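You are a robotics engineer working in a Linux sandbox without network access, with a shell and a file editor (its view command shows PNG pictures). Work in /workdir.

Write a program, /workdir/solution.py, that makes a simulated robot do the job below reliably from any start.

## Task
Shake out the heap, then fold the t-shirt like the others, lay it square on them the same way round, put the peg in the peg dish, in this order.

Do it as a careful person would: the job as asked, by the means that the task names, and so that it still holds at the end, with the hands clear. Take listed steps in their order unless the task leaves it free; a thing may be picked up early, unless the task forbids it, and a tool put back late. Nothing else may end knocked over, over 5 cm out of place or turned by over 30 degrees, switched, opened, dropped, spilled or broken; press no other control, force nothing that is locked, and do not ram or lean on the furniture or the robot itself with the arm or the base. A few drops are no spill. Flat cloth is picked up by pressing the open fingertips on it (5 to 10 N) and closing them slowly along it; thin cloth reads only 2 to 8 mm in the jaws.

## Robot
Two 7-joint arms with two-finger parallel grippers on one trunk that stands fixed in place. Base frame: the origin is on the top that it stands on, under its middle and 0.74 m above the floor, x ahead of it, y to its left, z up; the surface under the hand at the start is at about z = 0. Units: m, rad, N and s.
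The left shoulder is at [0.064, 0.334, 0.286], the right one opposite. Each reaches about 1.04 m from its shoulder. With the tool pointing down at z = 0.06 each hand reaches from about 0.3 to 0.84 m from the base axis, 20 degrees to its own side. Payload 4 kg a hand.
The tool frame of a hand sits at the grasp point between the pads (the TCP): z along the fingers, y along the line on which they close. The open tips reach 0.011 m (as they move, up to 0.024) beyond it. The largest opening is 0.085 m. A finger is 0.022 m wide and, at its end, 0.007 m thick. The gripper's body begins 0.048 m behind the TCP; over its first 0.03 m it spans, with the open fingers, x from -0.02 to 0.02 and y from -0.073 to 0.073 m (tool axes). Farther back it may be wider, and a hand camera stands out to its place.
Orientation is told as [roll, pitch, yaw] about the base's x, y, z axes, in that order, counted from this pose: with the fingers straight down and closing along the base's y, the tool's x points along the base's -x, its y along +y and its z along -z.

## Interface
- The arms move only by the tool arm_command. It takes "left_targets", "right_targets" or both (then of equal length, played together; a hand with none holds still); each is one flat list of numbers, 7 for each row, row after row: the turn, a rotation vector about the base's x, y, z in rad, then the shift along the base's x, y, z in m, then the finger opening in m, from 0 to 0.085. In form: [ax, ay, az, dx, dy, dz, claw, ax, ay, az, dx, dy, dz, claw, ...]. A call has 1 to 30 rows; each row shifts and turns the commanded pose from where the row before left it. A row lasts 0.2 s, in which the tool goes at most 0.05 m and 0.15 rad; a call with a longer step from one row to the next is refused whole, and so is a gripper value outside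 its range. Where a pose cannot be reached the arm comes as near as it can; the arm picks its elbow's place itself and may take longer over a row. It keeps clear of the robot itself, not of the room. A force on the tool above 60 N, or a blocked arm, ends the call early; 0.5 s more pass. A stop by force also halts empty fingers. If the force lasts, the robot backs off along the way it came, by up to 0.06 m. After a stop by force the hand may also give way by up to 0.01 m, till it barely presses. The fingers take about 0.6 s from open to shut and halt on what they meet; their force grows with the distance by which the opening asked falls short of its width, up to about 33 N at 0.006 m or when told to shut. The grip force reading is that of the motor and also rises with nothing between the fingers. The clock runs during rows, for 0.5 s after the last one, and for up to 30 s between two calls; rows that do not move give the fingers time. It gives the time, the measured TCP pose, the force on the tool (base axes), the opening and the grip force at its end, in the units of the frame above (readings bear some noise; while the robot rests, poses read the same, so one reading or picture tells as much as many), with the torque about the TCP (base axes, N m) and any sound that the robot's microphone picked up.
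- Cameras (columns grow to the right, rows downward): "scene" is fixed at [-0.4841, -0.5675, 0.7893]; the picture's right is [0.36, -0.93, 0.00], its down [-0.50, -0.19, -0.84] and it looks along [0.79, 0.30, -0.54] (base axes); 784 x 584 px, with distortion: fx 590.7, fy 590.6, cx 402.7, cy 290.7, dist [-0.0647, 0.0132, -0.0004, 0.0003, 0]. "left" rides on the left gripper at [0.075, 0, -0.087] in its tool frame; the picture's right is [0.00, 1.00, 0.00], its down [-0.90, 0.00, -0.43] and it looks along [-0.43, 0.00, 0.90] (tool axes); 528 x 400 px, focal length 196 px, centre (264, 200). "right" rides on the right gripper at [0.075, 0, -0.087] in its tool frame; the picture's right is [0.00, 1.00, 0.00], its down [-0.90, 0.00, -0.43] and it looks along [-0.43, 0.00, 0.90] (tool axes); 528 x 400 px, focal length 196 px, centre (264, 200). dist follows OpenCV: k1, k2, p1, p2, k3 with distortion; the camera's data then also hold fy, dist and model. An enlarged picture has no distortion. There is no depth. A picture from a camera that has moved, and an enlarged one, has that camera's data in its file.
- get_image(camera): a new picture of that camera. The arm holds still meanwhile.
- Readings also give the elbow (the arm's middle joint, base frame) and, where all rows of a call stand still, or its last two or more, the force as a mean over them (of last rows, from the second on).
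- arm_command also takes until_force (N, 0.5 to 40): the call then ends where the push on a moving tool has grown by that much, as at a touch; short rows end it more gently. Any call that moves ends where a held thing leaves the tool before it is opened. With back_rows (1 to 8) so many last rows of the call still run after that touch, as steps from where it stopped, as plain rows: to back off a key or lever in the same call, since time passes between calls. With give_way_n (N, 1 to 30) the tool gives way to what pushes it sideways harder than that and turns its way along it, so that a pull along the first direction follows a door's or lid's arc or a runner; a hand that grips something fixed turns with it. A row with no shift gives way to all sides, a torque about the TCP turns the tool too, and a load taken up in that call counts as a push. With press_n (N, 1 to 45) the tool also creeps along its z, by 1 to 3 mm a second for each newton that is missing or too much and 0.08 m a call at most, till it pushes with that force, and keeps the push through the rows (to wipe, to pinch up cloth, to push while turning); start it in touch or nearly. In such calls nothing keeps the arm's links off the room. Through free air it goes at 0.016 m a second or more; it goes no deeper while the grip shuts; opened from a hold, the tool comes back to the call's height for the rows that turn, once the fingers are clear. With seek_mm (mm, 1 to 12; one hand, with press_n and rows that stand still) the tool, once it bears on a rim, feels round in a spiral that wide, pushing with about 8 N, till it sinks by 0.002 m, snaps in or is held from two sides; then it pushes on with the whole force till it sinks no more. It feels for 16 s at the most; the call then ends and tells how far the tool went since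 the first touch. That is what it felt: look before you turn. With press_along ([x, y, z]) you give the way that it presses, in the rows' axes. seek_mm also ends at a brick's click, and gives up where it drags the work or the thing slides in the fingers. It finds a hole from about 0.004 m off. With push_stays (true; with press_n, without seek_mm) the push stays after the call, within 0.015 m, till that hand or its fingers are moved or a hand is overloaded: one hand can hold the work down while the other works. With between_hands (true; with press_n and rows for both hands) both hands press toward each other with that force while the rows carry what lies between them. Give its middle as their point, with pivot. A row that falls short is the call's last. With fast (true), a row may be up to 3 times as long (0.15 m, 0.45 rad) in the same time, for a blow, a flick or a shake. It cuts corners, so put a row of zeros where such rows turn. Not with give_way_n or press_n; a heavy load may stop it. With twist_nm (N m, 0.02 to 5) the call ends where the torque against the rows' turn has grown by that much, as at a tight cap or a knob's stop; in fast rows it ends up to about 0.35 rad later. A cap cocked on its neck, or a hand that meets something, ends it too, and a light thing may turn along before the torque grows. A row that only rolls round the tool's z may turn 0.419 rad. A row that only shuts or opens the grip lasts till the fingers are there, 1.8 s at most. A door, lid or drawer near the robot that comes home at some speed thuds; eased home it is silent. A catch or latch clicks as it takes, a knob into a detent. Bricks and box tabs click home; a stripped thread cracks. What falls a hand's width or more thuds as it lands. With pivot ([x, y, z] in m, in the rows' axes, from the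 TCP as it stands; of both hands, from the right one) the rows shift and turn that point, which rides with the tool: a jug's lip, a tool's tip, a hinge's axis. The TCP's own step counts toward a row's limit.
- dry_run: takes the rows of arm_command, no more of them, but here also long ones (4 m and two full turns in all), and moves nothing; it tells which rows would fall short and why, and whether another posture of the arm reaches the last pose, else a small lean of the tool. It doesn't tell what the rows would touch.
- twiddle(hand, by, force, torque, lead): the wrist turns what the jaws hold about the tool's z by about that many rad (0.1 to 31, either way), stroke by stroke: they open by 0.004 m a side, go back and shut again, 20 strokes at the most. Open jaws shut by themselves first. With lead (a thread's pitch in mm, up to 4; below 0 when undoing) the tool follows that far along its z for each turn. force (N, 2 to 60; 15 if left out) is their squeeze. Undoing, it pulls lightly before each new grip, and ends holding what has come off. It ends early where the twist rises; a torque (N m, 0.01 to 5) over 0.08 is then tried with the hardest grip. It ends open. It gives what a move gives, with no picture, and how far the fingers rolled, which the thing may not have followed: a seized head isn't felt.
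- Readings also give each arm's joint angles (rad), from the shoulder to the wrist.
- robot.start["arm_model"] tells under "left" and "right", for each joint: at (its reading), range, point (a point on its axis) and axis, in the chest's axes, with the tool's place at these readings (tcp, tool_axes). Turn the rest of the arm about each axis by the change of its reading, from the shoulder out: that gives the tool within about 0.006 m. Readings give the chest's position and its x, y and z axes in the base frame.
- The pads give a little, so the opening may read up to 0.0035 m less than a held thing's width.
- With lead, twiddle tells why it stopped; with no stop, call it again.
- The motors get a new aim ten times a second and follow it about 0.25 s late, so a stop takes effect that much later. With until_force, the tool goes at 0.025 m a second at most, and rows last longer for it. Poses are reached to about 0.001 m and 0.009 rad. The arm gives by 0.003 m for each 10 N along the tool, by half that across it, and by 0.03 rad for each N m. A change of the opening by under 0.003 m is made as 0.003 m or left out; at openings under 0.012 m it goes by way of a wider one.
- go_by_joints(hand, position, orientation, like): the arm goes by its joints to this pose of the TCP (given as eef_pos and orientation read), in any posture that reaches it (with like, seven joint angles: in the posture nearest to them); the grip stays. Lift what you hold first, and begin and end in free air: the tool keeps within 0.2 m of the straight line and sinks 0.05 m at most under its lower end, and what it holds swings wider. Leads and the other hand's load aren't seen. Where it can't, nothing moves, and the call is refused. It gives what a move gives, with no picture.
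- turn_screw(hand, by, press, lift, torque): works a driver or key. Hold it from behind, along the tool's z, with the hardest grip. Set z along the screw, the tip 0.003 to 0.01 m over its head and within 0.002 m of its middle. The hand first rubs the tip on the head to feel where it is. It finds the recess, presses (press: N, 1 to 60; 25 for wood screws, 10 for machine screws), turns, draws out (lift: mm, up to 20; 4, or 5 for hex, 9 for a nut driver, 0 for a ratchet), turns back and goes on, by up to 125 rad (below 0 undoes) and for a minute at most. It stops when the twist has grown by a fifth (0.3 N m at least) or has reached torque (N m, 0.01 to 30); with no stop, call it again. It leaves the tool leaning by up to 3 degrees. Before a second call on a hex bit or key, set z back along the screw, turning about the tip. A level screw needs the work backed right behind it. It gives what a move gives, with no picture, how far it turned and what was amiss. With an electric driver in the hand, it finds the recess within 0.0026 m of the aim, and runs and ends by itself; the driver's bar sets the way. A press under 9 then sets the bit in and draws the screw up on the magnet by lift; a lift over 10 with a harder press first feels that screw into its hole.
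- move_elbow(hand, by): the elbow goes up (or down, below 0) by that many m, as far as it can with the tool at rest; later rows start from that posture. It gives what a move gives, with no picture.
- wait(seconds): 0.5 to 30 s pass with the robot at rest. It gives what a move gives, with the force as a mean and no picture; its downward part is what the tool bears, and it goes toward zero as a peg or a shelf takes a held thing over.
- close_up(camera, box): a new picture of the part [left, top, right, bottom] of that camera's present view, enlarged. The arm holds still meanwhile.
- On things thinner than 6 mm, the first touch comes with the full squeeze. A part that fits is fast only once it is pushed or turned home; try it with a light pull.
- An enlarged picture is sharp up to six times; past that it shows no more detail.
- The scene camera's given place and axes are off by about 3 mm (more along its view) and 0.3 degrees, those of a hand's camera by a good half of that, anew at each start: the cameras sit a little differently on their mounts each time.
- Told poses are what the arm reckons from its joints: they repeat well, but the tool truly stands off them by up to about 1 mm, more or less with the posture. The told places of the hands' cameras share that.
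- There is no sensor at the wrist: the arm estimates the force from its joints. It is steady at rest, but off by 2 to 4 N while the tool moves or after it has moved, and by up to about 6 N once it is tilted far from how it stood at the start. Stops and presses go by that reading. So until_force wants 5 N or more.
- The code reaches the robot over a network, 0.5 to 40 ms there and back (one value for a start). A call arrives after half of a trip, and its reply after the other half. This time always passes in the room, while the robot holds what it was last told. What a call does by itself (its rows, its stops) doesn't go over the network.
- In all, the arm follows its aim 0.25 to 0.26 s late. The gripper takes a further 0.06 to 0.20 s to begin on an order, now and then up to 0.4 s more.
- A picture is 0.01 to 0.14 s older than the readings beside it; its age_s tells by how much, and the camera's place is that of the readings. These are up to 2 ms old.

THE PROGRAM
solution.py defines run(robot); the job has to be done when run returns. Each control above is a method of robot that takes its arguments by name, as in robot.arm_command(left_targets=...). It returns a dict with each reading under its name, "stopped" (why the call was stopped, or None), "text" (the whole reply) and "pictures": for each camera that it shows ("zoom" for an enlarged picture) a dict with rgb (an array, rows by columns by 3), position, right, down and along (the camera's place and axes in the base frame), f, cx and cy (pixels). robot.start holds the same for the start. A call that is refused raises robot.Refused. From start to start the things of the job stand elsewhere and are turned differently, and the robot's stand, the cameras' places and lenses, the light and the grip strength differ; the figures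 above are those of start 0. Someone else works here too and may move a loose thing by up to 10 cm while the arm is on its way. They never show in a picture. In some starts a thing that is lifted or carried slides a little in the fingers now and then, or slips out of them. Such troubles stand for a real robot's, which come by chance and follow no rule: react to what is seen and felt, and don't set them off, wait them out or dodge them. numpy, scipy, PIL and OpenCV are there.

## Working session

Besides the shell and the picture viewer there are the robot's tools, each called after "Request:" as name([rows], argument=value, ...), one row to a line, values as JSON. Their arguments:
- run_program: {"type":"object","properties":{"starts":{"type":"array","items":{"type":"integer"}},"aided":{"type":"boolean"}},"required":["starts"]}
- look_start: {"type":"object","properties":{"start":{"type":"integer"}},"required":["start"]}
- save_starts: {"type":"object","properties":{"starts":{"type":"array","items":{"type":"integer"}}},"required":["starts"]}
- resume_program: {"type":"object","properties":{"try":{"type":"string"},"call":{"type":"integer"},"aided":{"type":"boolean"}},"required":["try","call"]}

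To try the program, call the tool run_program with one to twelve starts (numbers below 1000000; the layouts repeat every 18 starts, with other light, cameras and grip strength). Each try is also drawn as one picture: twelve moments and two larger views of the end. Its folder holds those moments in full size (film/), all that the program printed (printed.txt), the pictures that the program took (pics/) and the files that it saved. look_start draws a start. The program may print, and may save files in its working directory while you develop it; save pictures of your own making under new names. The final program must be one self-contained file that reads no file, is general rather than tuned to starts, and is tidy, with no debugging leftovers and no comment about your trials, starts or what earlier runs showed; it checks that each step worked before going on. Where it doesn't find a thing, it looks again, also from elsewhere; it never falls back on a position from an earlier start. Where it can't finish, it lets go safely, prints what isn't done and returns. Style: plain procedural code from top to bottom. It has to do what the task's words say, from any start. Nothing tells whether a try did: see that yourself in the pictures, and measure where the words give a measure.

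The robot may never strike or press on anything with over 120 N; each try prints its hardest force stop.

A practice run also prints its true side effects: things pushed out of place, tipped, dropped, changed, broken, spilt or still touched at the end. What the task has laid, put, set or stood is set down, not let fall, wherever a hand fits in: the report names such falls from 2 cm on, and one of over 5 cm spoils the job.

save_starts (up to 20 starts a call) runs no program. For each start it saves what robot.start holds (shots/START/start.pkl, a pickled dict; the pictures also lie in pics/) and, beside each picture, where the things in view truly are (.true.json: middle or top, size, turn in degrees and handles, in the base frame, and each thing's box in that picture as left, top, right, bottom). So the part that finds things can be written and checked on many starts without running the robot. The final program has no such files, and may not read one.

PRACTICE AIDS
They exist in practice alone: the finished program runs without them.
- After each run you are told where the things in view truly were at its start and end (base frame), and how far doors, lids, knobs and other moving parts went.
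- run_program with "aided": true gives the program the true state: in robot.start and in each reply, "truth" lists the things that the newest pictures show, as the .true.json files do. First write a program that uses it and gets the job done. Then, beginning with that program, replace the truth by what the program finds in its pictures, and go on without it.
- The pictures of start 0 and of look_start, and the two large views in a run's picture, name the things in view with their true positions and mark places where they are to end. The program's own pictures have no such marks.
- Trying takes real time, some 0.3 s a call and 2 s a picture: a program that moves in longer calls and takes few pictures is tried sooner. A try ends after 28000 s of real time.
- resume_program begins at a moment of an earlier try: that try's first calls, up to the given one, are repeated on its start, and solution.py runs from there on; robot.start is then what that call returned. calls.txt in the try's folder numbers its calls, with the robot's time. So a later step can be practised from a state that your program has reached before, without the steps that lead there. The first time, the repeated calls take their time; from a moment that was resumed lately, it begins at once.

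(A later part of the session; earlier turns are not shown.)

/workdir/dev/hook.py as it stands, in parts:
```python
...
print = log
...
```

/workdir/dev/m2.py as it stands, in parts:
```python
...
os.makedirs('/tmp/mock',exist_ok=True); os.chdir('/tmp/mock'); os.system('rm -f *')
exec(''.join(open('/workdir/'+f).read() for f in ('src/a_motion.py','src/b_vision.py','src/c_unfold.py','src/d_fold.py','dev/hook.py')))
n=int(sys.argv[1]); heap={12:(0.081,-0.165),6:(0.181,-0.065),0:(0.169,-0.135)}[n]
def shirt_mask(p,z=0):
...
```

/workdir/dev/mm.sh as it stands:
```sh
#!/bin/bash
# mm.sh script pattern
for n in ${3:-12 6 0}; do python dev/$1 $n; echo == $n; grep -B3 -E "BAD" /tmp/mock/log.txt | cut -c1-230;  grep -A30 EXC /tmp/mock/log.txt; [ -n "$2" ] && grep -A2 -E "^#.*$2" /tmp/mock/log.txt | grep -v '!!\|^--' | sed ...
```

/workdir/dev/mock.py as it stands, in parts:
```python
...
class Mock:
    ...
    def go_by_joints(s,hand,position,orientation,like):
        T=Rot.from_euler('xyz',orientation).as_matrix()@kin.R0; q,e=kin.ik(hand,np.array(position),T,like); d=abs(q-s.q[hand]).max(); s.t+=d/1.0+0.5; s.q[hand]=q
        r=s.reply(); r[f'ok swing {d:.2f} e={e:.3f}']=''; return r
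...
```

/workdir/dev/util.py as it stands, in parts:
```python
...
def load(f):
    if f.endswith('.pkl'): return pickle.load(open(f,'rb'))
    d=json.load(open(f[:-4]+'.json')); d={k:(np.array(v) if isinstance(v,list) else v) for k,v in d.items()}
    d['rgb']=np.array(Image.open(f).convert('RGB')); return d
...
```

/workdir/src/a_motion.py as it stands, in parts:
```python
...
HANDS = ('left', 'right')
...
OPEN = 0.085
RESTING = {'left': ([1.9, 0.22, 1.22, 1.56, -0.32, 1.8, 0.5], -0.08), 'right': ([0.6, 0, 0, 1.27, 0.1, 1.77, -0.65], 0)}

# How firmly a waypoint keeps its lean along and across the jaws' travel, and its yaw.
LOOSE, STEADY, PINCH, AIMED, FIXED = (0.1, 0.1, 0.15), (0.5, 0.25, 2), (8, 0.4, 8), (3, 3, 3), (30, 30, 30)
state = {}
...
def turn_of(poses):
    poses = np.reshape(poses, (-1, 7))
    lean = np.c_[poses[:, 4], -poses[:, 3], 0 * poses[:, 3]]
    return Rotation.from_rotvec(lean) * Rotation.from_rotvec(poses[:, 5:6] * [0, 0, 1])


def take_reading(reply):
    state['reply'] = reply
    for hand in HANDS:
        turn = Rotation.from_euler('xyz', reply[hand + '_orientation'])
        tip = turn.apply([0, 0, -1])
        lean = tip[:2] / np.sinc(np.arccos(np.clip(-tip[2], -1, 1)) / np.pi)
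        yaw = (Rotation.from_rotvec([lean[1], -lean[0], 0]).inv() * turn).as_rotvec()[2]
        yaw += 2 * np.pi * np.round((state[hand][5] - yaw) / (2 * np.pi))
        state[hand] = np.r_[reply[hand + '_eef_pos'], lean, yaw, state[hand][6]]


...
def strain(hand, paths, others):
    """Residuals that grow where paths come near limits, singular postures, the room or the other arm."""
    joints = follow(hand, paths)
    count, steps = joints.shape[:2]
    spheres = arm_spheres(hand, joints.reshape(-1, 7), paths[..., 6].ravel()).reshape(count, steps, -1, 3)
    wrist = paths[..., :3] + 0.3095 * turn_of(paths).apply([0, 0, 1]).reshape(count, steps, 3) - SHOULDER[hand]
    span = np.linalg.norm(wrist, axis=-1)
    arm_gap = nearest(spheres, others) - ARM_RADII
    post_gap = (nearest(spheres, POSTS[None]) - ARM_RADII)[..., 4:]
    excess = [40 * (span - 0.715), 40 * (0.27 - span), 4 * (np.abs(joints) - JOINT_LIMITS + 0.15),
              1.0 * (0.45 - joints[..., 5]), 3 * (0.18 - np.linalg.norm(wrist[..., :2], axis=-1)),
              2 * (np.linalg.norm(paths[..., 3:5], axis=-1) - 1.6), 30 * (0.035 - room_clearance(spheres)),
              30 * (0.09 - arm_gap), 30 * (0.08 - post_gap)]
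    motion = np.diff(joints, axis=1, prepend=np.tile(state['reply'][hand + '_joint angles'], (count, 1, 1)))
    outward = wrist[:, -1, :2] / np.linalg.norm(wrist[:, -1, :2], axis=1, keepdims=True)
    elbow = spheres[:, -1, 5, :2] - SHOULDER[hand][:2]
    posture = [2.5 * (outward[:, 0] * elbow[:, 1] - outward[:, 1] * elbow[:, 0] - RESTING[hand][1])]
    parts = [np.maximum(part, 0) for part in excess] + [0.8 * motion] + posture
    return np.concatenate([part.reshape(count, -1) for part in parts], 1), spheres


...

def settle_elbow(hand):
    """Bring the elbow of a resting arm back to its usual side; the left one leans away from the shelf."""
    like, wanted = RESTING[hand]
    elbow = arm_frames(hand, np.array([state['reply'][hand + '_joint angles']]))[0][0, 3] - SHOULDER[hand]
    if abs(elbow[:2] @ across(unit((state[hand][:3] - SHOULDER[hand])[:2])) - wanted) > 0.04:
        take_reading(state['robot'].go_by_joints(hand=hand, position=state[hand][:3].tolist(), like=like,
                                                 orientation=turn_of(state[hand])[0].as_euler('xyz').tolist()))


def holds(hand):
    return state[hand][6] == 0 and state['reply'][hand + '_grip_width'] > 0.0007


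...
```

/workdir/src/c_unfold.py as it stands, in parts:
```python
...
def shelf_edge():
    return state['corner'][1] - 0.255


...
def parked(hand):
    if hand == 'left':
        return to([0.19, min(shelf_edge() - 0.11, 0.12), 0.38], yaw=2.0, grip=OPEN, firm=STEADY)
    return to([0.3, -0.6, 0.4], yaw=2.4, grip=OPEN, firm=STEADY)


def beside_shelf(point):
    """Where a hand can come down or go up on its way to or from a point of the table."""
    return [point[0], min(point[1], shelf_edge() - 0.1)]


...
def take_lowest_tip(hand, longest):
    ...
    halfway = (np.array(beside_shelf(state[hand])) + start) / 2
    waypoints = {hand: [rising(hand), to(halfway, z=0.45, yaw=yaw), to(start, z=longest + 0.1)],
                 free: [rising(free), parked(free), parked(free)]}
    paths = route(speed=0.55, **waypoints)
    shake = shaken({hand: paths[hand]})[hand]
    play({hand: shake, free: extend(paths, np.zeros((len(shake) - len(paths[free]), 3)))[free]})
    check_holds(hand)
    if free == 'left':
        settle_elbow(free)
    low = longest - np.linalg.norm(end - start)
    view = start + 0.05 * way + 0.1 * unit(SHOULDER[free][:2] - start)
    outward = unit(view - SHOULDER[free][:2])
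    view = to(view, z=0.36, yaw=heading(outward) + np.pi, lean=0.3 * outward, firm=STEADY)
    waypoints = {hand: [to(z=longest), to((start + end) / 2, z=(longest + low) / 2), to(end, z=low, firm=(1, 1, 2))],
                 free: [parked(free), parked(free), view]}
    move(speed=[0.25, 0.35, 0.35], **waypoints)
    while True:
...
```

View /workdir/start0/pics/000_scene.png

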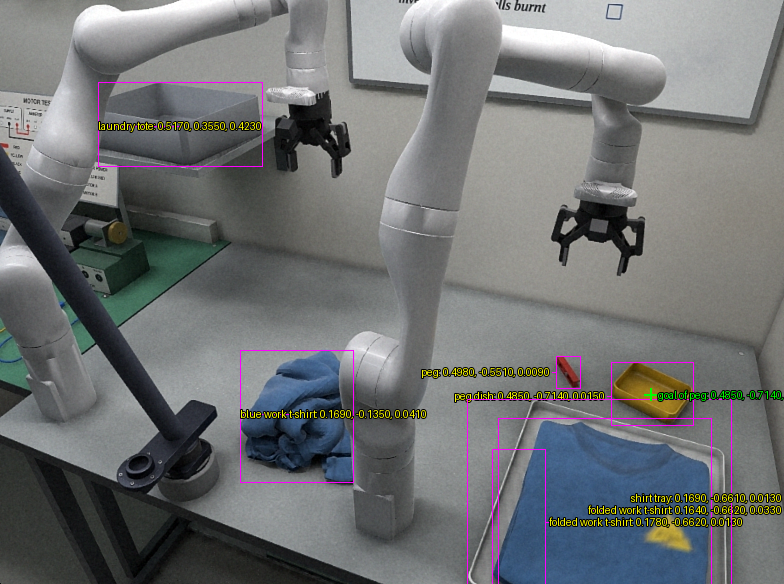

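```bash
cd /workdir; python - <<'E'
import re
s=open('src/a_motion.py').read()
a=s.index("def settle_elbow"); b=s.index("def holds")
s=s[:a]+s[b:]
s=s.replace("""RESTING = {'left': ([1.9, 0.22, 1.22, 1.56, -0.32, 1.8, 0.5], -0.08), 'right': ([0.6, 0, 0, 1.27, 0.1, 1.77, -0.65], 0)}
""","""ELBOW_ASIDE = {'left': -0.06, 'right': 0}
""")
s=s.replace("- RESTING[hand][1])]","- ELBOW_ASIDE[hand])]")
open('src/a_motion.py','w').write(s)
s=open('src/c_unfold.py').read()
s=s.replace("""def beside_shelf(point):""",'''def settle_left_elbow():
    """Where the shelf is near, swing the elbow of the parked left arm to the side away from it."""
    pose, like = parked('left')[0], [1.9, 0.24, 1.3, 1.57, -0.34, 1.82, 0.54]
    if shelf_edge() < 0.2 and not 1.45 < state['reply']['left_joint angles'][0] < 2.4:
        take_reading(state['robot'].go_by_joints(hand='left', position=pose[:3].tolist(), orientation=[0, 0, pose[5]], like=like))


def beside_shelf(point):''')
s=s.replace("""    for hand in HANDS:
        settle_elbow(hand)
""","""    settle_left_elbow()
""")
s=s.replace("settle_elbow(free)","settle_left_elbow()")
open('src/c_unfold.py','w').write(s)
E
time dev/mm.sh m2.py "(go_by|overview)" 2>&1 | cut -c1-260
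```

```text
== 12
     l [0.19  0.066 0.38 ] o=[-0.14  0.09  1.99] F=[0, 0, 0] w=0.085 f=0 q=[ 2.39 -0.18  1.09  1.7   0.16  1.53 -0.18]
     !! ok swing 1.03 e=0.000 
#60 [5s t=135.8 cpu=0.00] get_image attempt>overview>photograph
BAD setback the left arm has no clear way

#2 [0s t=3.6 cpu=0.04] take_heap>overview rows=5 l [0.19 0.066 0.38 ] o=[-0.29 0.23 1.99] q=[ 1.35 0.2 0.45 1.48 -0.17 1.84 0.25] r [ 0.33 -0.149 0.5 ] o=[0.15 0. 3.14] q=[ 0.63 -0.02 -0.04 1.27 0.09 1.77 -0.65] 
#3 [0s t=5.1 cpu=0.00] go_by_joints take_heap>overview>settle_left_elbow rows=0 l [0.19 0.066 0.38 ] o=[-0.29 0.23 1.99] q=[ 2.39 -0.18 1.09 1.7 0.16 1.53 -0.18] 
#4 [0s t=5.1 cpu=0.00] get_image take_heap>overview>photograph 
#5 [0s t=8.1 cpu=0.03] take_heap rows=12 r [ 0.08 -0.164 0.099] o=[-0.04 -0.33 4.59] q=[ 1.14 0.39 -0.38 2.37 0.17 0.75 -0.21] 
#20 [2s t=46.2 cpu=0.06] attempt>overview rows=7 l [0.19 0.066 0.38 ] o=[-0.21 0.18 1.99] q=[ 1.48 0.15 0.56 1.52 -0.14 1.77 0.22] r [ 0.33 -0.149 0.5 ] o=[0.13 0.02 3.14] q=[ 0.75 -0.03 0.1 1.27 0.07 1.77 -0.63] 
#21 [2s t=46.2 cpu=0.00] get_image attempt>overview>photograph 
#22 [2s t=49.1 cpu=0.16] attempt>lay_open>pinch_pair>pinch rows=11 l [0.554 0.241 0.021] o=[0.32 0.59 1.07] q=[0.94 0.99 0.58 1.77 0.38 0.56 1.16] 
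#27 [2s t=63.7 cpu=0.05] attempt>overview rows=6 l [0.19 0.066 0.38 ] o=[-0.15 0.22 2. ] q=[ 1.31 0.15 0.27 1.5 -0.05 1.77 0.11] r [ 0.33 -0.149 0.5 ] o=[ 0.1 -0.01 3.16] q=[ 1.77 -0.04 1.09 1.26 0.1 1.82 -0.63] 
#28 [2s t=65.2 cpu=0.00] go_by_joints attempt>overview>settle_left_elbow rows=0 l [0.19 0.066 0.38 ] o=[-0.15 0.22 2. ] q=[ 2.39 -0.18 1.09 1.7 0.16 1.53 -0.18] 
#29 [2s t=65.2 cpu=0.00] get_image attempt>overview>photograph 
#30 [3s t=68.0 cpu=0.08] attempt>lay_open>pinch_pair>pinch rows=10 l [0.274 0.066 0.02 ] o=[-0.06 0.11 2.07] q=[ 1.38 0.75 0.68 2.1 -0.7 0.67 0.87] 
#35 [3s t=82.0 cpu=0.05] attempt>overview rows=6 l [0.19 0.066 0.38 ] o=[ 0.12 -0.12 2. ] q=[ 1.13 -0.16 -0.04 1.79 0.06 1.36 -0.03] r [ 0.33 -0.149 0.5 ] o=[0.14 0.01 3.14] q=[ 0.58 -0.02 -0.07 1.27 0.07 1.77 -0.64] 
#36 [3s t=83.8 cpu=0.00] go_by_joints attempt>overview>settle_left_elbow rows=0 l [0.19 0.066 0.38 ] o=[ 0.12 -0.12 2. ] q=[ 2.39 -0.18 1.09 1.7 0.16 1.53 -0.18] 
#37 [3s t=83.8 cpu=0.00] get_image attempt>overview>photograph 
#38 [3s t=86.7 cpu=0.08] attempt>lay_open>pinch_pair>pinch rows=12 l [0.274 0.146 0.021] o=[0.01 0.33 1.54] q=[ 1.39 0.75 0.64 2.19 -0.36 0.59 1.1 ] 
#43 [4s t=99.9 cpu=0.06] attempt>overview rows=6 l [0.19 0.066 0.38 ] o=[-0.1 0.15 2. ] q=[ 1.24 0.08 0.17 1.56 -0.03 1.69 0.08] r [ 0.33 -0.149 0.5 ] o=[0.14 0.02 3.14] q=[ 0.26 -0.02 -0.38 1.26 0.06 1.77 -0.62] 
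#44 [4s t=101.5 cpu=0.00] go_by_joints attempt>overview>settle_left_elbow rows=0 l [0.19 0.066 0.38 ] o=[-0.1 0.15 2. ] q=[ 2.39 -0.18 1.09 1.7 0.16 1.53 -0.18] 
#45 [4s t=101.5 cpu=0.00] get_image attempt>overview>photograph 
#46 [4s t=104.5 cpu=0.08] attempt>fold_sides>pinch_pair>pinch rows=12 l [0.274 0.146 0.023] o=[0.01 0.33 1.54] q=[ 1.39 0.75 0.65 2.19 -0.36 0.59 1.1 ] 
#51 [5s t=118.3 cpu=0.05] attempt>overview rows=7 l [0.19 0.066 0.38 ] o=[-0.17 0.12 1.99] q=[ 1.51 0.09 0.55 1.57 -0.12 1.7 0.19] r [ 0.33 -0.149 0.5 ] o=[0.15 0.02 3.14] q=[ 0.09 -0.02 -0.54 1.27 0.06 1.76 -0.62] 
#52 [5s t=118.3 cpu=0.00] get_image attempt>overview>photograph 
#53 [5s t=121.1 cpu=0.07] attempt>fold_in_half>pinch_across>pinch rows=11 l [ 0.287 -0.184 0.023] o=[0.23 0. 3.14] q=[ 1.61 0.94 0.59 1.53 -0.39 0.72 -0.96] 
#58 [5s t=134.3 cpu=0.05] attempt>overview rows=7 l [0.19 0.066 0.38 ] o=[-0.14 0.09 1.99] q=[ 1.36 0.06 0.36 1.59 -0.09 1.66 0.14] r [ 0.33 -0.149 0.5 ] o=[ 0.15 -0.01 3.13] q=[-0.02 -0. -0.69 1.25 0.1 1.78 -0.66] 
#59 [5s t=135.8 cpu=0.00] go_by_joints attempt>overview>settle_left_elbow rows=0 l [0.19 0.066 0.38 ] o=[-0.14 0.09 1.99] q=[ 2.39 -0.18 1.09 1.7 0.16 1.53 -0.18] 
#60 [5s t=135.8 cpu=0.00] get_image attempt>overview>photograph BAD setback the left arm has no clear way 
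#61 [6s t=137.5 cpu=0.13] attempt>let_go rows=6 
#62 [6s t=138.4 cpu=0.03] attempt>overview rows=2 l [0.19 0.066 0.38 ] o=[0.11 0.18 2.01] q=[ 2.39 0.05 1.19 1.63 0.12 1.62 -0.06] r [ 0.33 -0.149 0.5 ] o=[ 0.14 -0. 3.14] q=[-0.02 0. -0.68 1.25 0.09 1.79 -0.64] 
#63 [6s t=138.4 cpu=0.00] get_image attempt>overview>photograph
== 6
#56 [5s t=134.4 cpu=0.12] arm_command attempt>fold_in_half>pinch_across>pinch rows=15 stop=None 
     l [ 0.586 -0.038  0.022] o=[-0.11 -0.02  3.14] F=[0, 0, 0] w=0.05 f=0 q=[ 0.71  1.15  0.39  0.88 -0.45  1.26 -0.37] 
     r [ 0.328 -0.038  0.022] o=[-0.09 -0.    3.14] F=[0, 0, 0] w=0.05 f=0 q=[ 0.66  0.71 -0.17  1.96  0.08  0.55 -0.86]
     !! BAD dt=3.6 arm=0.117 {'left': {'err': 0.0, 'room': 0.012, 'j6': 0.846, 'lim': 0.545}, 'right': {'err': 0.0, 'room': 0.085, 'j6': 0.021, 'lim': 0.145}}

#2 [0s t=3.6 cpu=0.08] take_heap>overview rows=5 l [0.19 0.12 0.38] o=[-0.19 0.11 1.99] q=[ 1.27 -0.02 0.36 1.67 -0.08 1.7 0.23] r [ 0.33 -0.043 0.5 ] o=[0.15 0.01 3.14] q=[ 0.73 0.17 -0.22 1.07 0.15 1.81 -0.9 ] 
#3 [0s t=3.6 cpu=0.00] get_image take_heap>overview>photograph 
#4 [0s t=8.0 cpu=0.04] take_heap rows=13 r [ 0.18 -0.066 0.099] o=[-0.03 0. 4.29] q=[ 1.17 0.34 0.07 2.3 -0.1 0.52 0.14] 
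#19 [2s t=45.9 cpu=0.07] attempt>overview rows=7 l [0.19 0.12 0.38] o=[-0.2 -0.02 1.99] q=[ 0.82 -0.08 0.01 1.72 -0.16 1.62 0.34] r [ 0.33 -0.043 0.5 ] o=[0.13 0.02 3.14] q=[ 1.12 0.16 0.31 1.08 0.04 1.81 -0.81] 
#20 [2s t=45.9 cpu=0.00] get_image attempt>overview>photograph 
#21 [2s t=49.4 cpu=0.29] attempt>lay_open>pinch_pair>pinch rows=15 l [0.652 0.347 0.021] o=[0.35 0.64 4.22] q=[ 0.72 1.1 0.69 1.61 0.27 0.48 -1.7 ] 
#26 [2s t=65.2 cpu=0.07] attempt>overview rows=6 l [0.19 0.12 0.38] o=[-0.05 0.03 1.99] q=[ 0.54 -0.12 -0.37 1.73 -0.06 1.58 0.24] r [ 0.33 -0.043 0.5 ] o=[0.2 0.08 3.15] q=[ 2.96 -0.18 1.83 1.19 0.32 1.73 -1.02] 
#27 [2s t=65.2 cpu=0.00] get_image attempt>overview>photograph 
#28 [3s t=67.8 cpu=0.14] attempt>lay_open>pinch_pair>pinch rows=10 l [0.372 0.172 0.02 ] o=[-0.06 0.11 2.07] q=[ 0.46 0.67 -0.09 2.07 0.25 0.52 0.32] 
#33 [3s t=82.6 cpu=0.06] attempt>overview rows=6 l [0.19 0.12 0.38] o=[-0.01 -0.01 2. ] q=[ 0.56 -0.17 -0.35 1.76 -0.07 1.53 0.25] r [ 0.33 -0.043 0.5 ] o=[0.15 0.01 3.14] q=[ 0.33 0.23 -0.8 1.06 0.3 1.84 -1.03] 
#34 [3s t=82.6 cpu=0.00] get_image attempt>overview>photograph 
#35 [3s t=85.6 cpu=0.05] attempt>lay_open>pinch_pair>pinch rows=12 l [0.372 0.252 0.02 ] o=[0.01 0.17 1.54] q=[ 0.39 0.63 -0. 2.23 0.44 0.38 0.79] 
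#40 [4s t=98.8 cpu=0.06] attempt>overview rows=6 l [0.19 0.12 0.38] o=[0.04 0.02 2. ] q=[ 0.55 -0.17 -0.41 1.76 -0.02 1.53 0.19] r [ 0.33 -0.043 0.5 ] o=[0.15 0.01 3.14] q=[ 0.3 0.23 -0.85 1.06 0.31 1.84 -1.04] 
#41 [4s t=98.8 cpu=0.00] get_image attempt>overview>photograph 
#42 [4s t=101.7 cpu=0.05] attempt>fold_sides>pinch_pair>pinch rows=12 l [0.372 0.252 0.022] o=[0.01 0.17 1.54] q=[ 0.37 0.62 -0.04 2.22 0.49 0.4 0.74] 
#47 [5s t=115.0 cpu=0.05] attempt>overview rows=7 l [0.19 0.12 0.38] o=[ 0.12 -0.02 2. ] q=[ 0.48 -0.24 -0.47 1.8 -0.02 1.47 0.2 ] r [ 0.33 -0.043 0.5 ] o=[0.15 0.02 3.14] q=[ 0.4 0.2 -0.69 1.07 0.26 1.82 -1. ] 
#48 [5s t=115.0 cpu=0.00] get_image attempt>overview>photograph 
#49 [5s t=117.6 cpu=0.06] attempt>fold_in_half>pinch_across>pinch rows=10 l [ 0.328 -0.078 0.022] o=[-0.1 0. 3.14] q=[ 0.83 0.83 -0.18 1.63 0.07 0.74 -1.01] 
#54 [5s t=130.7 cpu=0.06] attempt>overview rows=7 l [0.19 0.12 0.38] o=[ 0.23 -0.08 2. ] q=[ 0.75 -0.3 -0.32 1.88 0.06 1.37 0.07] r [ 0.33 -0.043 0.5 ] o=[0.16 0.01 3.13] q=[ 0.45 0.2 -0.63 1.06 0.26 1.83 -1. ] 
#55 [5s t=130.7 cpu=0.00] get_image attempt>overview>photograph 
#56 [5s t=134.4 cpu=0.12] attempt>fold_in_half>pinch_across>pinch rows=15 l [ 0.586 -0.038 0.022] o=[-0.11 -0.02 3.14] q=[ 0.71 1.15 0.39 0.88 -0.45 1.26 -0.37] 
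#61 [6s t=148.0 cpu=0.08] attempt>overview rows=10 l [0.19 0.12 0.38] o=[-0.22 -0.24 2.06] q=[ 1.33 -0.24 0.55 1.85 -0.2 1.48 0.31] r [ 0.33 -0.043 0.5 ] o=[0.14 0.01 3.15] q=[ 0.82 0.16 -0.1 1.07 0.13 1.81 -0.87] 
#62 [6s t=148.0 cpu=0.00] get_image attempt>overview>photograph
== 0
     l [0.19  0.062 0.38 ] o=[-0.32  0.19  1.99] F=[0, 0, 0] w=0.085 f=0 q=[ 2.42 -0.17  1.12  1.69  0.15  1.53 -0.17]
     !! ok swing 1.08 e=0.000 
#22 [2s t=47.4 cpu=0.00] get_image attempt>overview>photograph
BAD setback the left arm has no clear way

#2 [0s t=3.6 cpu=0.04] take_heap>overview rows=5 l [0.19 0.062 0.38 ] o=[-0.27 0.2 1.99] q=[ 1.25 0.18 0.33 1.48 -0.16 1.81 0.22] r [ 0.33 -0.153 0.5 ] o=[0.15 0. 3.14] q=[ 0.48 -0.03 -0.17 1.27 0.08 1.77 -0.63] 
#3 [0s t=5.3 cpu=0.00] go_by_joints take_heap>overview>settle_left_elbow rows=0 l [0.19 0.062 0.38 ] o=[-0.27 0.2 1.99] q=[ 2.42 -0.17 1.12 1.69 0.15 1.53 -0.17] 
#4 [0s t=5.3 cpu=0.00] get_image take_heap>overview>photograph 
#5 [0s t=8.1 cpu=0.04] take_heap rows=11 r [ 0.168 -0.136 0.099] o=[-0.06 -0.1 4.2 ] q=[ 0.74 0.32 -0.38 2.39 0.2 0.58 -0.23] 
#20 [2s t=45.8 cpu=0.08] attempt>overview rows=7 l [0.19 0.062 0.38 ] o=[-0.32 0.19 1.99] q=[ 1.34 0.2 0.48 1.48 -0.21 1.83 0.28] r [ 0.33 -0.153 0.5 ] o=[0.13 0.02 3.14] q=[ 0.79 -0.03 0.15 1.28 0.07 1.78 -0.63] 
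#21 [2s t=47.4 cpu=0.00] go_by_joints attempt>overview>settle_left_elbow rows=0 l [0.19 0.062 0.38 ] o=[-0.32 0.19 1.99] q=[ 2.42 -0.17 1.12 1.69 0.15 1.53 -0.17] 
#22 [2s t=47.4 cpu=0.00] get_image attempt>overview>photograph BAD setback the left arm has no clear way 
#23 [2s t=49.1 cpu=0.18] attempt>let_go rows=6 
#24 [2s t=50.0 cpu=0.06] attempt>overview rows=2 l [0.19 0.062 0.38 ] o=[0.11 0.17 2.01] q=[ 2.41 0.05 1.22 1.62 0.12 1.61 -0.06] r [ 0.33 -0.153 0.5 ] o=[ 0.14 -0. 3.14] q=[ 0.8 -0.03 0.14 1.27 0.09 1.79 -0.64] 
#25 [2s t=50.7 cpu=0.00] go_by_joints attempt>overview>settle_left_elbow rows=0 l [0.19 0.062 0.38 ] o=[0.11 0.17 2.01] q=[ 2.42 -0.17 1.12 1.69 0.15 1.53 -0.17] 
#26 [2s t=50.7 cpu=0.00] get_image attempt>overview>photograph 
#27 [2s t=53.4 cpu=0.13] attempt>lay_open>pinch_pair>pinch rows=10 l [0.366 0.062 0.02 ] o=[-0.06 0.12 2.07] q=[ 1.2 0.84 0.69 1.88 -0.64 0.8 0.92] 
#32 [3s t=67.5 cpu=0.05] attempt>overview rows=6 l [0.19 0.062 0.38 ] o=[ 0.03 -0.16 1.99] q=[ 0.85 -0.15 -0.17 1.78 -0.09 1.36 0.14] r [ 0.33 -0.153 0.5 ] o=[0.14 0.01 3.14] q=[ 0.54 -0.02 -0.1 1.27 0.07 1.78 -0.63] 
#33 [3s t=69.5 cpu=0.00] go_by_joints attempt>overview>settle_left_elbow rows=0 l [0.19 0.062 0.38 ] o=[ 0.03 -0.16 1.99] q=[ 2.42 -0.17 1.12 1.69 0.15 1.53 -0.17] 
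#34 [3s t=69.5 cpu=0.00] get_image attempt>overview>photograph 
#35 [3s t=72.6 cpu=0.07] attempt>lay_open>pinch_pair>pinch rows=12 l [0.366 0.142 0.021] o=[0.01 0.29 1.54] q=[ 1.17 0.8 0.63 2. -0.33 0.66 1.23] 
#40 [3s t=86.0 cpu=0.06] attempt>overview rows=6 l [0.19 0.062 0.38 ] o=[-0.01 -0.13 1.99] q=[ 0.91 -0.12 -0.11 1.74 -0.09 1.41 0.14] r [ 0.33 -0.153 0.5 ] o=[0.14 0.01 3.14] q=[ 0.41 -0.02 -0.23 1.27 0.07 1.78 -0.62] 
#41 [3s t=88.0 cpu=0.00] go_by_joints attempt>overview>settle_left_elbow rows=0 l [0.19 0.062 0.38 ] o=[-0.01 -0.13 1.99] q=[ 2.42 -0.17 1.12 1.69 0.15 1.53 -0.17] 
#42 [3s t=88.0 cpu=0.00] get_image attempt>overview>photograph 
#43 [3s t=91.0 cpu=0.07] attempt>fold_sides>pinch_pair>pinch rows=12 l [0.366 0.142 0.023] o=[0.01 0.29 1.54] q=[ 1.17 0.8 0.64 2. -0.33 0.66 1.23] 
#48 [4s t=104.7 cpu=0.05] attempt>overview rows=7 l [0.19 0.062 0.38 ] o=[-0.23 0.11 1.99] q=[ 1.47 0.12 0.56 1.55 -0.17 1.73 0.24] r [ 0.33 -0.153 0.5 ] o=[0.15 0.01 3.14] q=[ 0.15 -0.02 -0.47 1.27 0.06 1.77 -0.61] 
#49 [4s t=104.7 cpu=0.00] get_image attempt>overview>photograph 
#50 [4s t=107.2 cpu=0.06] attempt>fold_in_half>pinch_across>pinch rows=10 l [ 0.328 -0.188 0.022] o=[-0.09 0. 3.14] q=[ 1.36 1.04 0.63 1.27 -0.7 1.1 -0.61] 
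#55 [5s t=120.2 cpu=0.05] attempt>overview rows=7 l [0.19 0.062 0.38 ] o=[-0.24 0.19 1.99] q=[ 1.52 0.18 0.64 1.5 -0.18 1.79 0.26] r [ 0.33 -0.153 0.5 ] o=[0.15 0. 3.13] q=[ 0.38 -0.03 -0.27 1.27 0.08 1.77 -0.64] 
#56 [5s t=120.2 cpu=0.00] get_image attempt>overview>photograph 
#57 [5s t=123.4 cpu=0.11] attempt>fold_in_half>pinch_across>pinch rows=13 l [ 0.586 -0.148 0.022] o=[-0.08 -0.06 3.14] q=[ 0.84 1.37 0.86 0.44 -0.93 1.52 -0.5 ] 
#62 [5s t=137.0 cpu=0.06] attempt>overview rows=10 l [0.19 0.062 0.38 ] o=[-0.04 0.17 2.02] q=[ 1.83 0.09 0.75 1.57 -0.01 1.67 0.05] r [ 0.33 -0.153 0.5 ] o=[0.14 0.01 3.15] q=[ 0.63 -0.03 -0.02 1.28 0.08 1.77 -0.62] 
#63 [5s t=137.0 cpu=0.00] get_image attempt>overview>photograph
real	0m17.798s
user	0m26.128s
sys	0m0.219s
```

```bash
cd /workdir; python - <<'E'
import sys; sys.path.insert(0,'dev'); import kin, numpy as np
from scipy.spatial.transform import Rotation as Rot
T=(Rot.from_rotvec([0.2,0.25,0])*Rot.from_rotvec([0,0,2.0])).as_matrix()@kin.R0
for psi in (0,-0.2,-0.3,-0.4,-0.6): print(psi, kin.aik('left',np.array([0.19,0.066,0.38]),T,psi))
E
```

```text
0 [ 1.006  0.171 -0.     1.486 -0.105  1.788  0.129]
-0.2 [ 1.574  0.213  0.723  1.486 -0.198  1.811  0.285]
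-0.3 [ 1.738  0.256  0.965  1.486 -0.243  1.828  0.362]
-0.4 [ 1.841  0.306  1.145  1.486 -0.287  1.848  0.439]
-0.6 [ 1.936  0.416  1.398  1.486 -0.37   1.897  0.591]
```

```bash
cd /workdir; python - <<'E'
s=open('src/c_unfold.py').read()
s=s.replace("0.12), 0.38], yaw=2.0, grip=OPEN, firm=STEADY)","0.12), 0.38], yaw=2.0, lean=(-0.25, 0.2), grip=OPEN, firm=STEADY)")
s=s.replace("[1.9, 0.24, 1.3, 1.57, -0.34, 1.82, 0.54]","[1.74, 0.26, 0.97, 1.49, -0.24, 1.83, 0.36]")
s=s.replace("""    if shelf_edge() < 0.2 and not 1.45 < state['reply']['left_joint angles'][0] < 2.4:
        take_reading(state['robot'].go_by_joints(hand='left', position=pose[:3].tolist(), orientation=[0, 0, pose[5]], like=like))
""","""    if shelf_edge() < 0.2 and state['corner'][0] < 0.71 and abs(state['reply']['left_joint angles'][0] - like[0]) > 0.4:
        angles = turn_of(pose)[0].as_euler('xyz').tolist()
        take_reading(state['robot'].go_by_joints(hand='left', position=pose[:3].tolist(), orientation=angles, like=like))
""")
open('src/c_unfold.py','w').write(s)
E
for n in 12 14 0 6; do sed -i 's/heap={12:(0.081,-0.165),/heap={14:(0.12,-0.15),12:(0.081,-0.165),/; s/heap={14:(0.12,-0.15),14:(0.12,-0.15),/heap={14:(0.12,-0.15),/' dev/m2.py; python dev/m2.py $n; echo == $n; grep -B3 BAD /tmp/mock/log.txt | cut -c1-200; grep -c go_by /tmp/mock/log.txt; grep -o "'room': [0-9.-]*" /tmp/mock/log.txt | sort | head -4 | paste -sd' '; done
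```

```text
== 12
     l [0.19  0.066 0.38 ] o=[-0.24  0.16  2.  ] F=[0, 0, 0] w=0.085 f=0 q=[ 1.76  0.22  0.97  1.51 -0.22  1.82  0.35]
     !! ok swing 0.60 e=0.000 
#60 [5s t=134.4 cpu=0.00] get_image attempt>overview>photograph
BAD setback the left arm has no clear way
5
'room': 0.024 'room': 0.028 'room': 0.028 'room': 0.029
== 14
#23 [2s t=51.3 cpu=0.15] arm_command attempt>lay_open>pinch_pair>pinch rows=12 stop=None 
     l [0.598 0.233 0.021] o=[0.31 0.58 1.07] F=[0, 0, 0] w=0.06 f=0 q=[0.87 1.03 0.57 1.61 0.3  0.64 1.29] 
     r [ 0.318 -0.282  0.021] o=[-0.12 -0.23  4.21] F=[0, 0, 0] w=0.06 f=0 q=[0.5  0.63 0.18 2.29 0.16 0.43 0.57]
     !! BAD dt=3.1 arm=0.116 {'left': {'err': 0.0, 'room': 0.04, 'j6': 0.421, 'lim': 0.275}, 'right': {'err': 0.0, 'room': 0.085, 'j6': 0.429, 'lim': 0.24}}
--
#55 [5s t=127.2 cpu=0.08] arm_command attempt>fold_in_half>pinch_across>pinch rows=11 stop=None 
     l [ 0.328 -0.192  0.021] o=[ 0.04 -0.    3.14] F=[0, 0, 0] w=0.05 f=0 q=[ 1.56  1.11  0.93  1.35 -0.9   1.1  -0.52] 
     r [ 0.586 -0.192  0.023] o=[ 0.39 -0.    3.14] F=[0, 0, 0] w=0.05 f=0 q=[ 0.25  0.77 -0.11  1.91  1.11  0.22 -1.37]
     !! BAD dt=2.7 arm=0.124 {'left': {'err': 0.0, 'room': 0.095, 'j6': 0.898, 'lim': 0.275}, 'right': {'err': 0.0, 'room': 0.035, 'j6': 0.223, 'lim': 0.366}}
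--
     l [ 0.618 -0.008  0.4  ] o=[ 0.43 -0.52  1.57] F=[0, 0, 0] w=0.003 f=0 q=[ 2.87 -0.61  1.94  1.3   0.54  0.92  0.73] 
     r [ 0.618 -0.266  0.4  ] o=[ 0.46 -0.09  1.57] F=[0, 0, 0] w=0.003 f=0 q=[ 0.11  0.29 -0.14  1.33  0.26  1.11 -1.88]
     !! ok dt=4.2 arm=0.135 {'left': {'err': 0.0, 'room': 0.024, 'j6': 0.777, 'lim': 0.179}, 'right': {'err': 0.0, 'room': 0.03, 'j6': 0.287, 'lim': 0.615}}
BAD setback the left arm has no clear way
#58 [5s t=135.3 cpu=0.11] arm_command attempt>let_go rows=6 stop=None 
     l [0.598 0.016 0.442] o=[ 0.43 -0.52  1.57] F=[0, 0, 0] w=0.05 f=0 q=[ 2.77 -0.55  1.86  1.28  0.48  1.01  0.77] 
     r [ 0.596 -0.261  0.448] o=[ 0.46 -0.09  1.57] F=[0, 0, 0] w=0.05 f=0 q=[ 0.13  0.24 -0.15  1.24  0.25  1.24 -1.87]
     !! BAD dt=1.7 arm=0.257 {'left': {'err': 0.0, 'room': 0.008, 'j6': 0.918, 'lim': 0.178}, 'right': {'err': 0.0, 'room': 0.015, 'j6': 1.109, 'lim': 0.796}}
--
     l [0.19  0.058 0.38 ] o=[-0.06  0.04  1.99] F=[0, 0, 0] w=0.085 f=0 q=[ 1.75  0.24  0.97  1.49 -0.24  1.83  0.35]
     !! ok swing 0.97 e=0.000 
#61 [5s t=138.4 cpu=0.00] get_image attempt>overview>photograph
BAD setback the left arm has no clear way
7
'room': 0.008 'room': 0.015 'room': 0.024 'room': 0.024
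== 0
#52 [5s t=125.9 cpu=0.10] arm_command attempt>fold_in_half rows=12 stop=None 
     l [ 0.265 -0.004  0.034] o=[-0.08  0.43  1.58] F=[0, 0, 0] w=0.003 f=0 q=[-1.92 -0.87 -2.89  1.6  -0.04  1.09  0.58] 
     r [ 0.265 -0.262  0.034] o=[-0.26 -0.07  1.57] F=[0, 0, 0] w=0.003 f=0 q=[ 0.28  0.57 -0.03  2.35  0.02  0.49 -1.9 ]
     !! BAD dt=2.9 arm=0.120 {'left': {'err': 0.0, 'room': 0.047, 'j6': 1.093, 'lim': 0.15}, 'right': {'err': 0.0, 'room': 0.049, 'j6': 0.488, 'lim': 0.184}}
#53 [5s t=127.8 cpu=0.00] arm_command attempt>fold_in_half>lay_down_fold rows=7 stop=None 
     l [ 0.225 -0.004  0.083] o=[-0.08  0.43  1.58] F=[0, 0, 0] w=0.03 f=0 q=[-1.85 -0.76 -2.89  1.65 -0.04  1.17  0.52] 
     r [ 0.225 -0.262  0.083] o=[-0.26 -0.07  1.57] F=[0, 0, 0] w=0.03 f=0 q=[ 0.31  0.38 -0.05  2.42 -0.    0.61 -1.93]
     !! BAD dt=1.9 arm=0.120 {'left': {'err': 0.0, 'room': 0.094, 'j6': 1.089, 'lim': 0.158}, 'right': {'err': 0.0, 'room': 0.089, 'j6': 0.458, 'lim': 0.079}}
--
#58 [6s t=139.2 cpu=0.33] arm_command attempt>fold_in_half rows=18 stop=None 
     l [ 0.63  -0.004  0.4  ] o=[ 0.18 -0.28  4.71] F=[0, 0, 0] w=0.003 f=0 q=[-2.5  -0.76 -2.3   0.6  -0.82  1.68 -1.81] 
     r [ 0.63  -0.262  0.4  ] o=[ 0.2  -0.17  4.71] F=[0, 0, 0] w=0.003 f=0 q=[ 0.18  0.53 -0.11  0.89  0.28  1.57  1.32]
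     !! BAD dt=4.2 arm=0.117 {'left': {'err': 0.0, 'room': 0.03, 'j6': 1.423, 'lim': 0.214}, 'right': {'err': 0.0, 'room': 0.051, 'j6': 0.474, 'lim': 0.35}}
0
'room': 0.021 'room': 0.024 'room': 0.026 'room': 0.028
== 6
#56 [5s t=134.0 cpu=0.13] arm_command attempt>fold_in_half>pinch_across>pinch rows=15 stop=None 
     l [ 0.586 -0.038  0.021] o=[-0.06 -0.    3.14] F=[0, 0, 0] w=0.05 f=0 q=[ 0.73  1.12  0.35  0.95 -0.37  1.17 -0.4 ] 
     r [ 0.328 -0.038  0.021] o=[-0.08 -0.    3.14] F=[0, 0, 0] w=0.05 f=0 q=[ 0.68  0.7  -0.15  1.97  0.09  0.53 -0.87]
     !! BAD dt=3.6 arm=0.117 {'left': {'err': 0.0, 'room': 0.01, 'j6': 0.89, 'lim': 0.598}, 'right': {'err': 0.0, 'room': 0.085, 'j6': 0.01, 'lim': 0.139}}
0
'room': 0.01 'room': 0.02 'room': 0.023 'room': 0.027
```

```bash
cd /workdir; python - <<'E'
import json,glob
for n in range(18):
    T=json.load(open(sorted(glob.glob(f'shots/{n}/pics/*scene.true.json')+glob.glob(f'shots/{n}/*scene.true.json'))[0]))
    T=T if isinstance(T,list) else T.get('things',T)
    if n==0: print([ (t['name'],list(t.keys())) for t in T])
    row=[]
    for t in T:
        if t['name'] in ('shirt tray','peg','peg dish') or 'folded' in t['name']:
            p=t.get('middle') or t.get('top'); row.append(f"{t['name'][:8]} {p[0]:.3f} {p[1]:.3f} {t.get('turn',t.get('turn_deg',''))}")
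    print(n,' | '.join(row))
E
```

```text
[('blue work t-shirt', ['name', 'centre', 'corners', 'top_z', 'own_corners', 'lies_open', 'neck', 'box']), ('peg', ['name', 'centre', 'size', 'yaw', 'tilt', 'foot_top_z', 'box']), ('peg dish', ['name', 'top', 'size', 'yaw']), ('peg dish', ['name', 'centre', 'size', 'yaw', 'tilt', 'foot_top_z', 'box']), ('laundry tote', ['name', 'centre', 'size', 'yaw', 'tilt', 'foot_top_z', 'box']), ('folded work t-shirt', ['name', 'centre', 'size', 'yaw', 'tilt', 'foot_top_z', 'box']), ('folded work t-shirt', ['name', 'centre', 'size', 'yaw', 'tilt', 'foot_top_z', 'box']), ('shirt tray', ['name', 'centre', 'size', 'yaw', 'tilt', 'foot_top_z', 'box'])]Traceback (most recent call last):
  File "<stdin>", line 9, in <module>
TypeError: 'NoneType' object is not subscriptable
```

```bash
cd /workdir; python - <<'E'
import json,glob
for n in range(18):
    T=json.load(open(sorted(glob.glob(f'shots/{n}/pics/*scene.true.json')+glob.glob(f'shots/{n}/*scene.true.json'))[0]))
    T=T if isinstance(T,list) else T.get('things',T)
    row=[]
    for t in T:
        if (t['name'] in ('shirt tray','peg','peg dish') or 'folded' in t['name']) and 'centre' in t:
            p=t['centre']; row.append(f"{t['name'][:8]} {p[0]:.3f} {p[1]:.3f} {t['yaw']:.0f}")
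            if n==0: row[-1]+=str(t['size'])+str(p[2])
    print(n,' | '.join(row))
E
```

```text
0 peg 0.498 -0.551 123[0.014, 0.08, 0.018]0.009 | peg dish 0.485 -0.714 -112[0.125, 0.105, 0.03]0.015 | folded w 0.164 -0.662 -92[0.286, 0.372, 0.02]0.033 | folded w 0.178 -0.662 -93[0.286, 0.372, 0.02]0.013 | shirt tr 0.169 -0.661 -92[0.335, 0.4, 0.026]0.013
1 peg 0.437 -0.465 -126 | peg dish 0.523 -0.579 -96 | folded w 0.165 -0.577 -91 | folded w 0.180 -0.575 -92 | shirt tr 0.171 -0.575 -91
2 peg 0.519 -0.539 91 | peg dish 0.479 -0.676 -89 | folded w 0.174 -0.626 -86 | folded w 0.187 -0.618 -88 | shirt tr 0.179 -0.623 -87
3 peg 0.474 -0.558 62 | folded w 0.185 -0.677 -92 | folded w 0.200 -0.676 -93 | shirt tr 0.190 -0.675 -92
4 peg 0.454 -0.552 110 | peg dish 0.487 -0.705 -72 | folded w 0.169 -0.662 -87 | folded w 0.182 -0.656 -89 | shirt tr 0.174 -0.660 -88
5 peg 0.449 -0.557 -61 | peg dish 0.498 -0.689 -61 | folded w 0.175 -0.601 -86
6 peg 0.458 -0.476 65 | peg dish 0.519 -0.608 -118 | folded w 0.167 -0.575 -92 | folded w 0.182 -0.576 -94 | shirt tr 0.173 -0.574 -93
7 peg 0.479 -0.597 57 | peg dish 0.473 -0.729 -102 | folded w 0.163 -0.654 -92 | folded w 0.178 -0.653 -93 | shirt tr 0.169 -0.652 -92
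8 peg 0.440 -0.496 38 | peg dish 0.493 -0.633 -104 | folded w 0.173 -0.568 -86 | folded w 0.186 -0.560 -88 | shirt tr 0.178 -0.565 -87
9 peg 0.390 -0.601 -71 | peg dish 0.388 -0.710 -15
10 peg 0.393 -0.562 100 | peg dish 0.378 -0.672 91
11 peg 0.467 -0.577 11 | folded w 0.180 -0.652 -89 | peg dish 0.522 -0.740 -97 | folded w 0.195 -0.649 -91 | shirt tr 0.185 -0.650 -90
12 peg 0.380 -0.563 -100 | peg dish 0.410 -0.684 -106
13 peg 0.498 -0.503 -140 | peg dish 0.526 -0.667 -92 | folded w 0.174 -0.602 -87 | folded w 0.187 -0.596 -89 | shirt tr 0.179 -0.600 -88
14 peg 0.371 -0.553 177 | peg dish 0.423 -0.708 -90 | folded w 0.117 -0.650 -88 | folded w 0.131 -0.645 -90 | shirt tr 0.122 -0.648 -89
15 peg 0.460 -0.550 -90 | peg dish 0.481 -0.673 -90 | folded w 0.163 -0.599 -91 | folded w 0.178 -0.599 -93 | shirt tr 0.168 -0.597 -92
16 peg 0.361 -0.555 -79 | peg dish 0.409 -0.684 -151
17 peg 0.381 -0.560 -111 | peg dish 0.410 -0.710 -15
```

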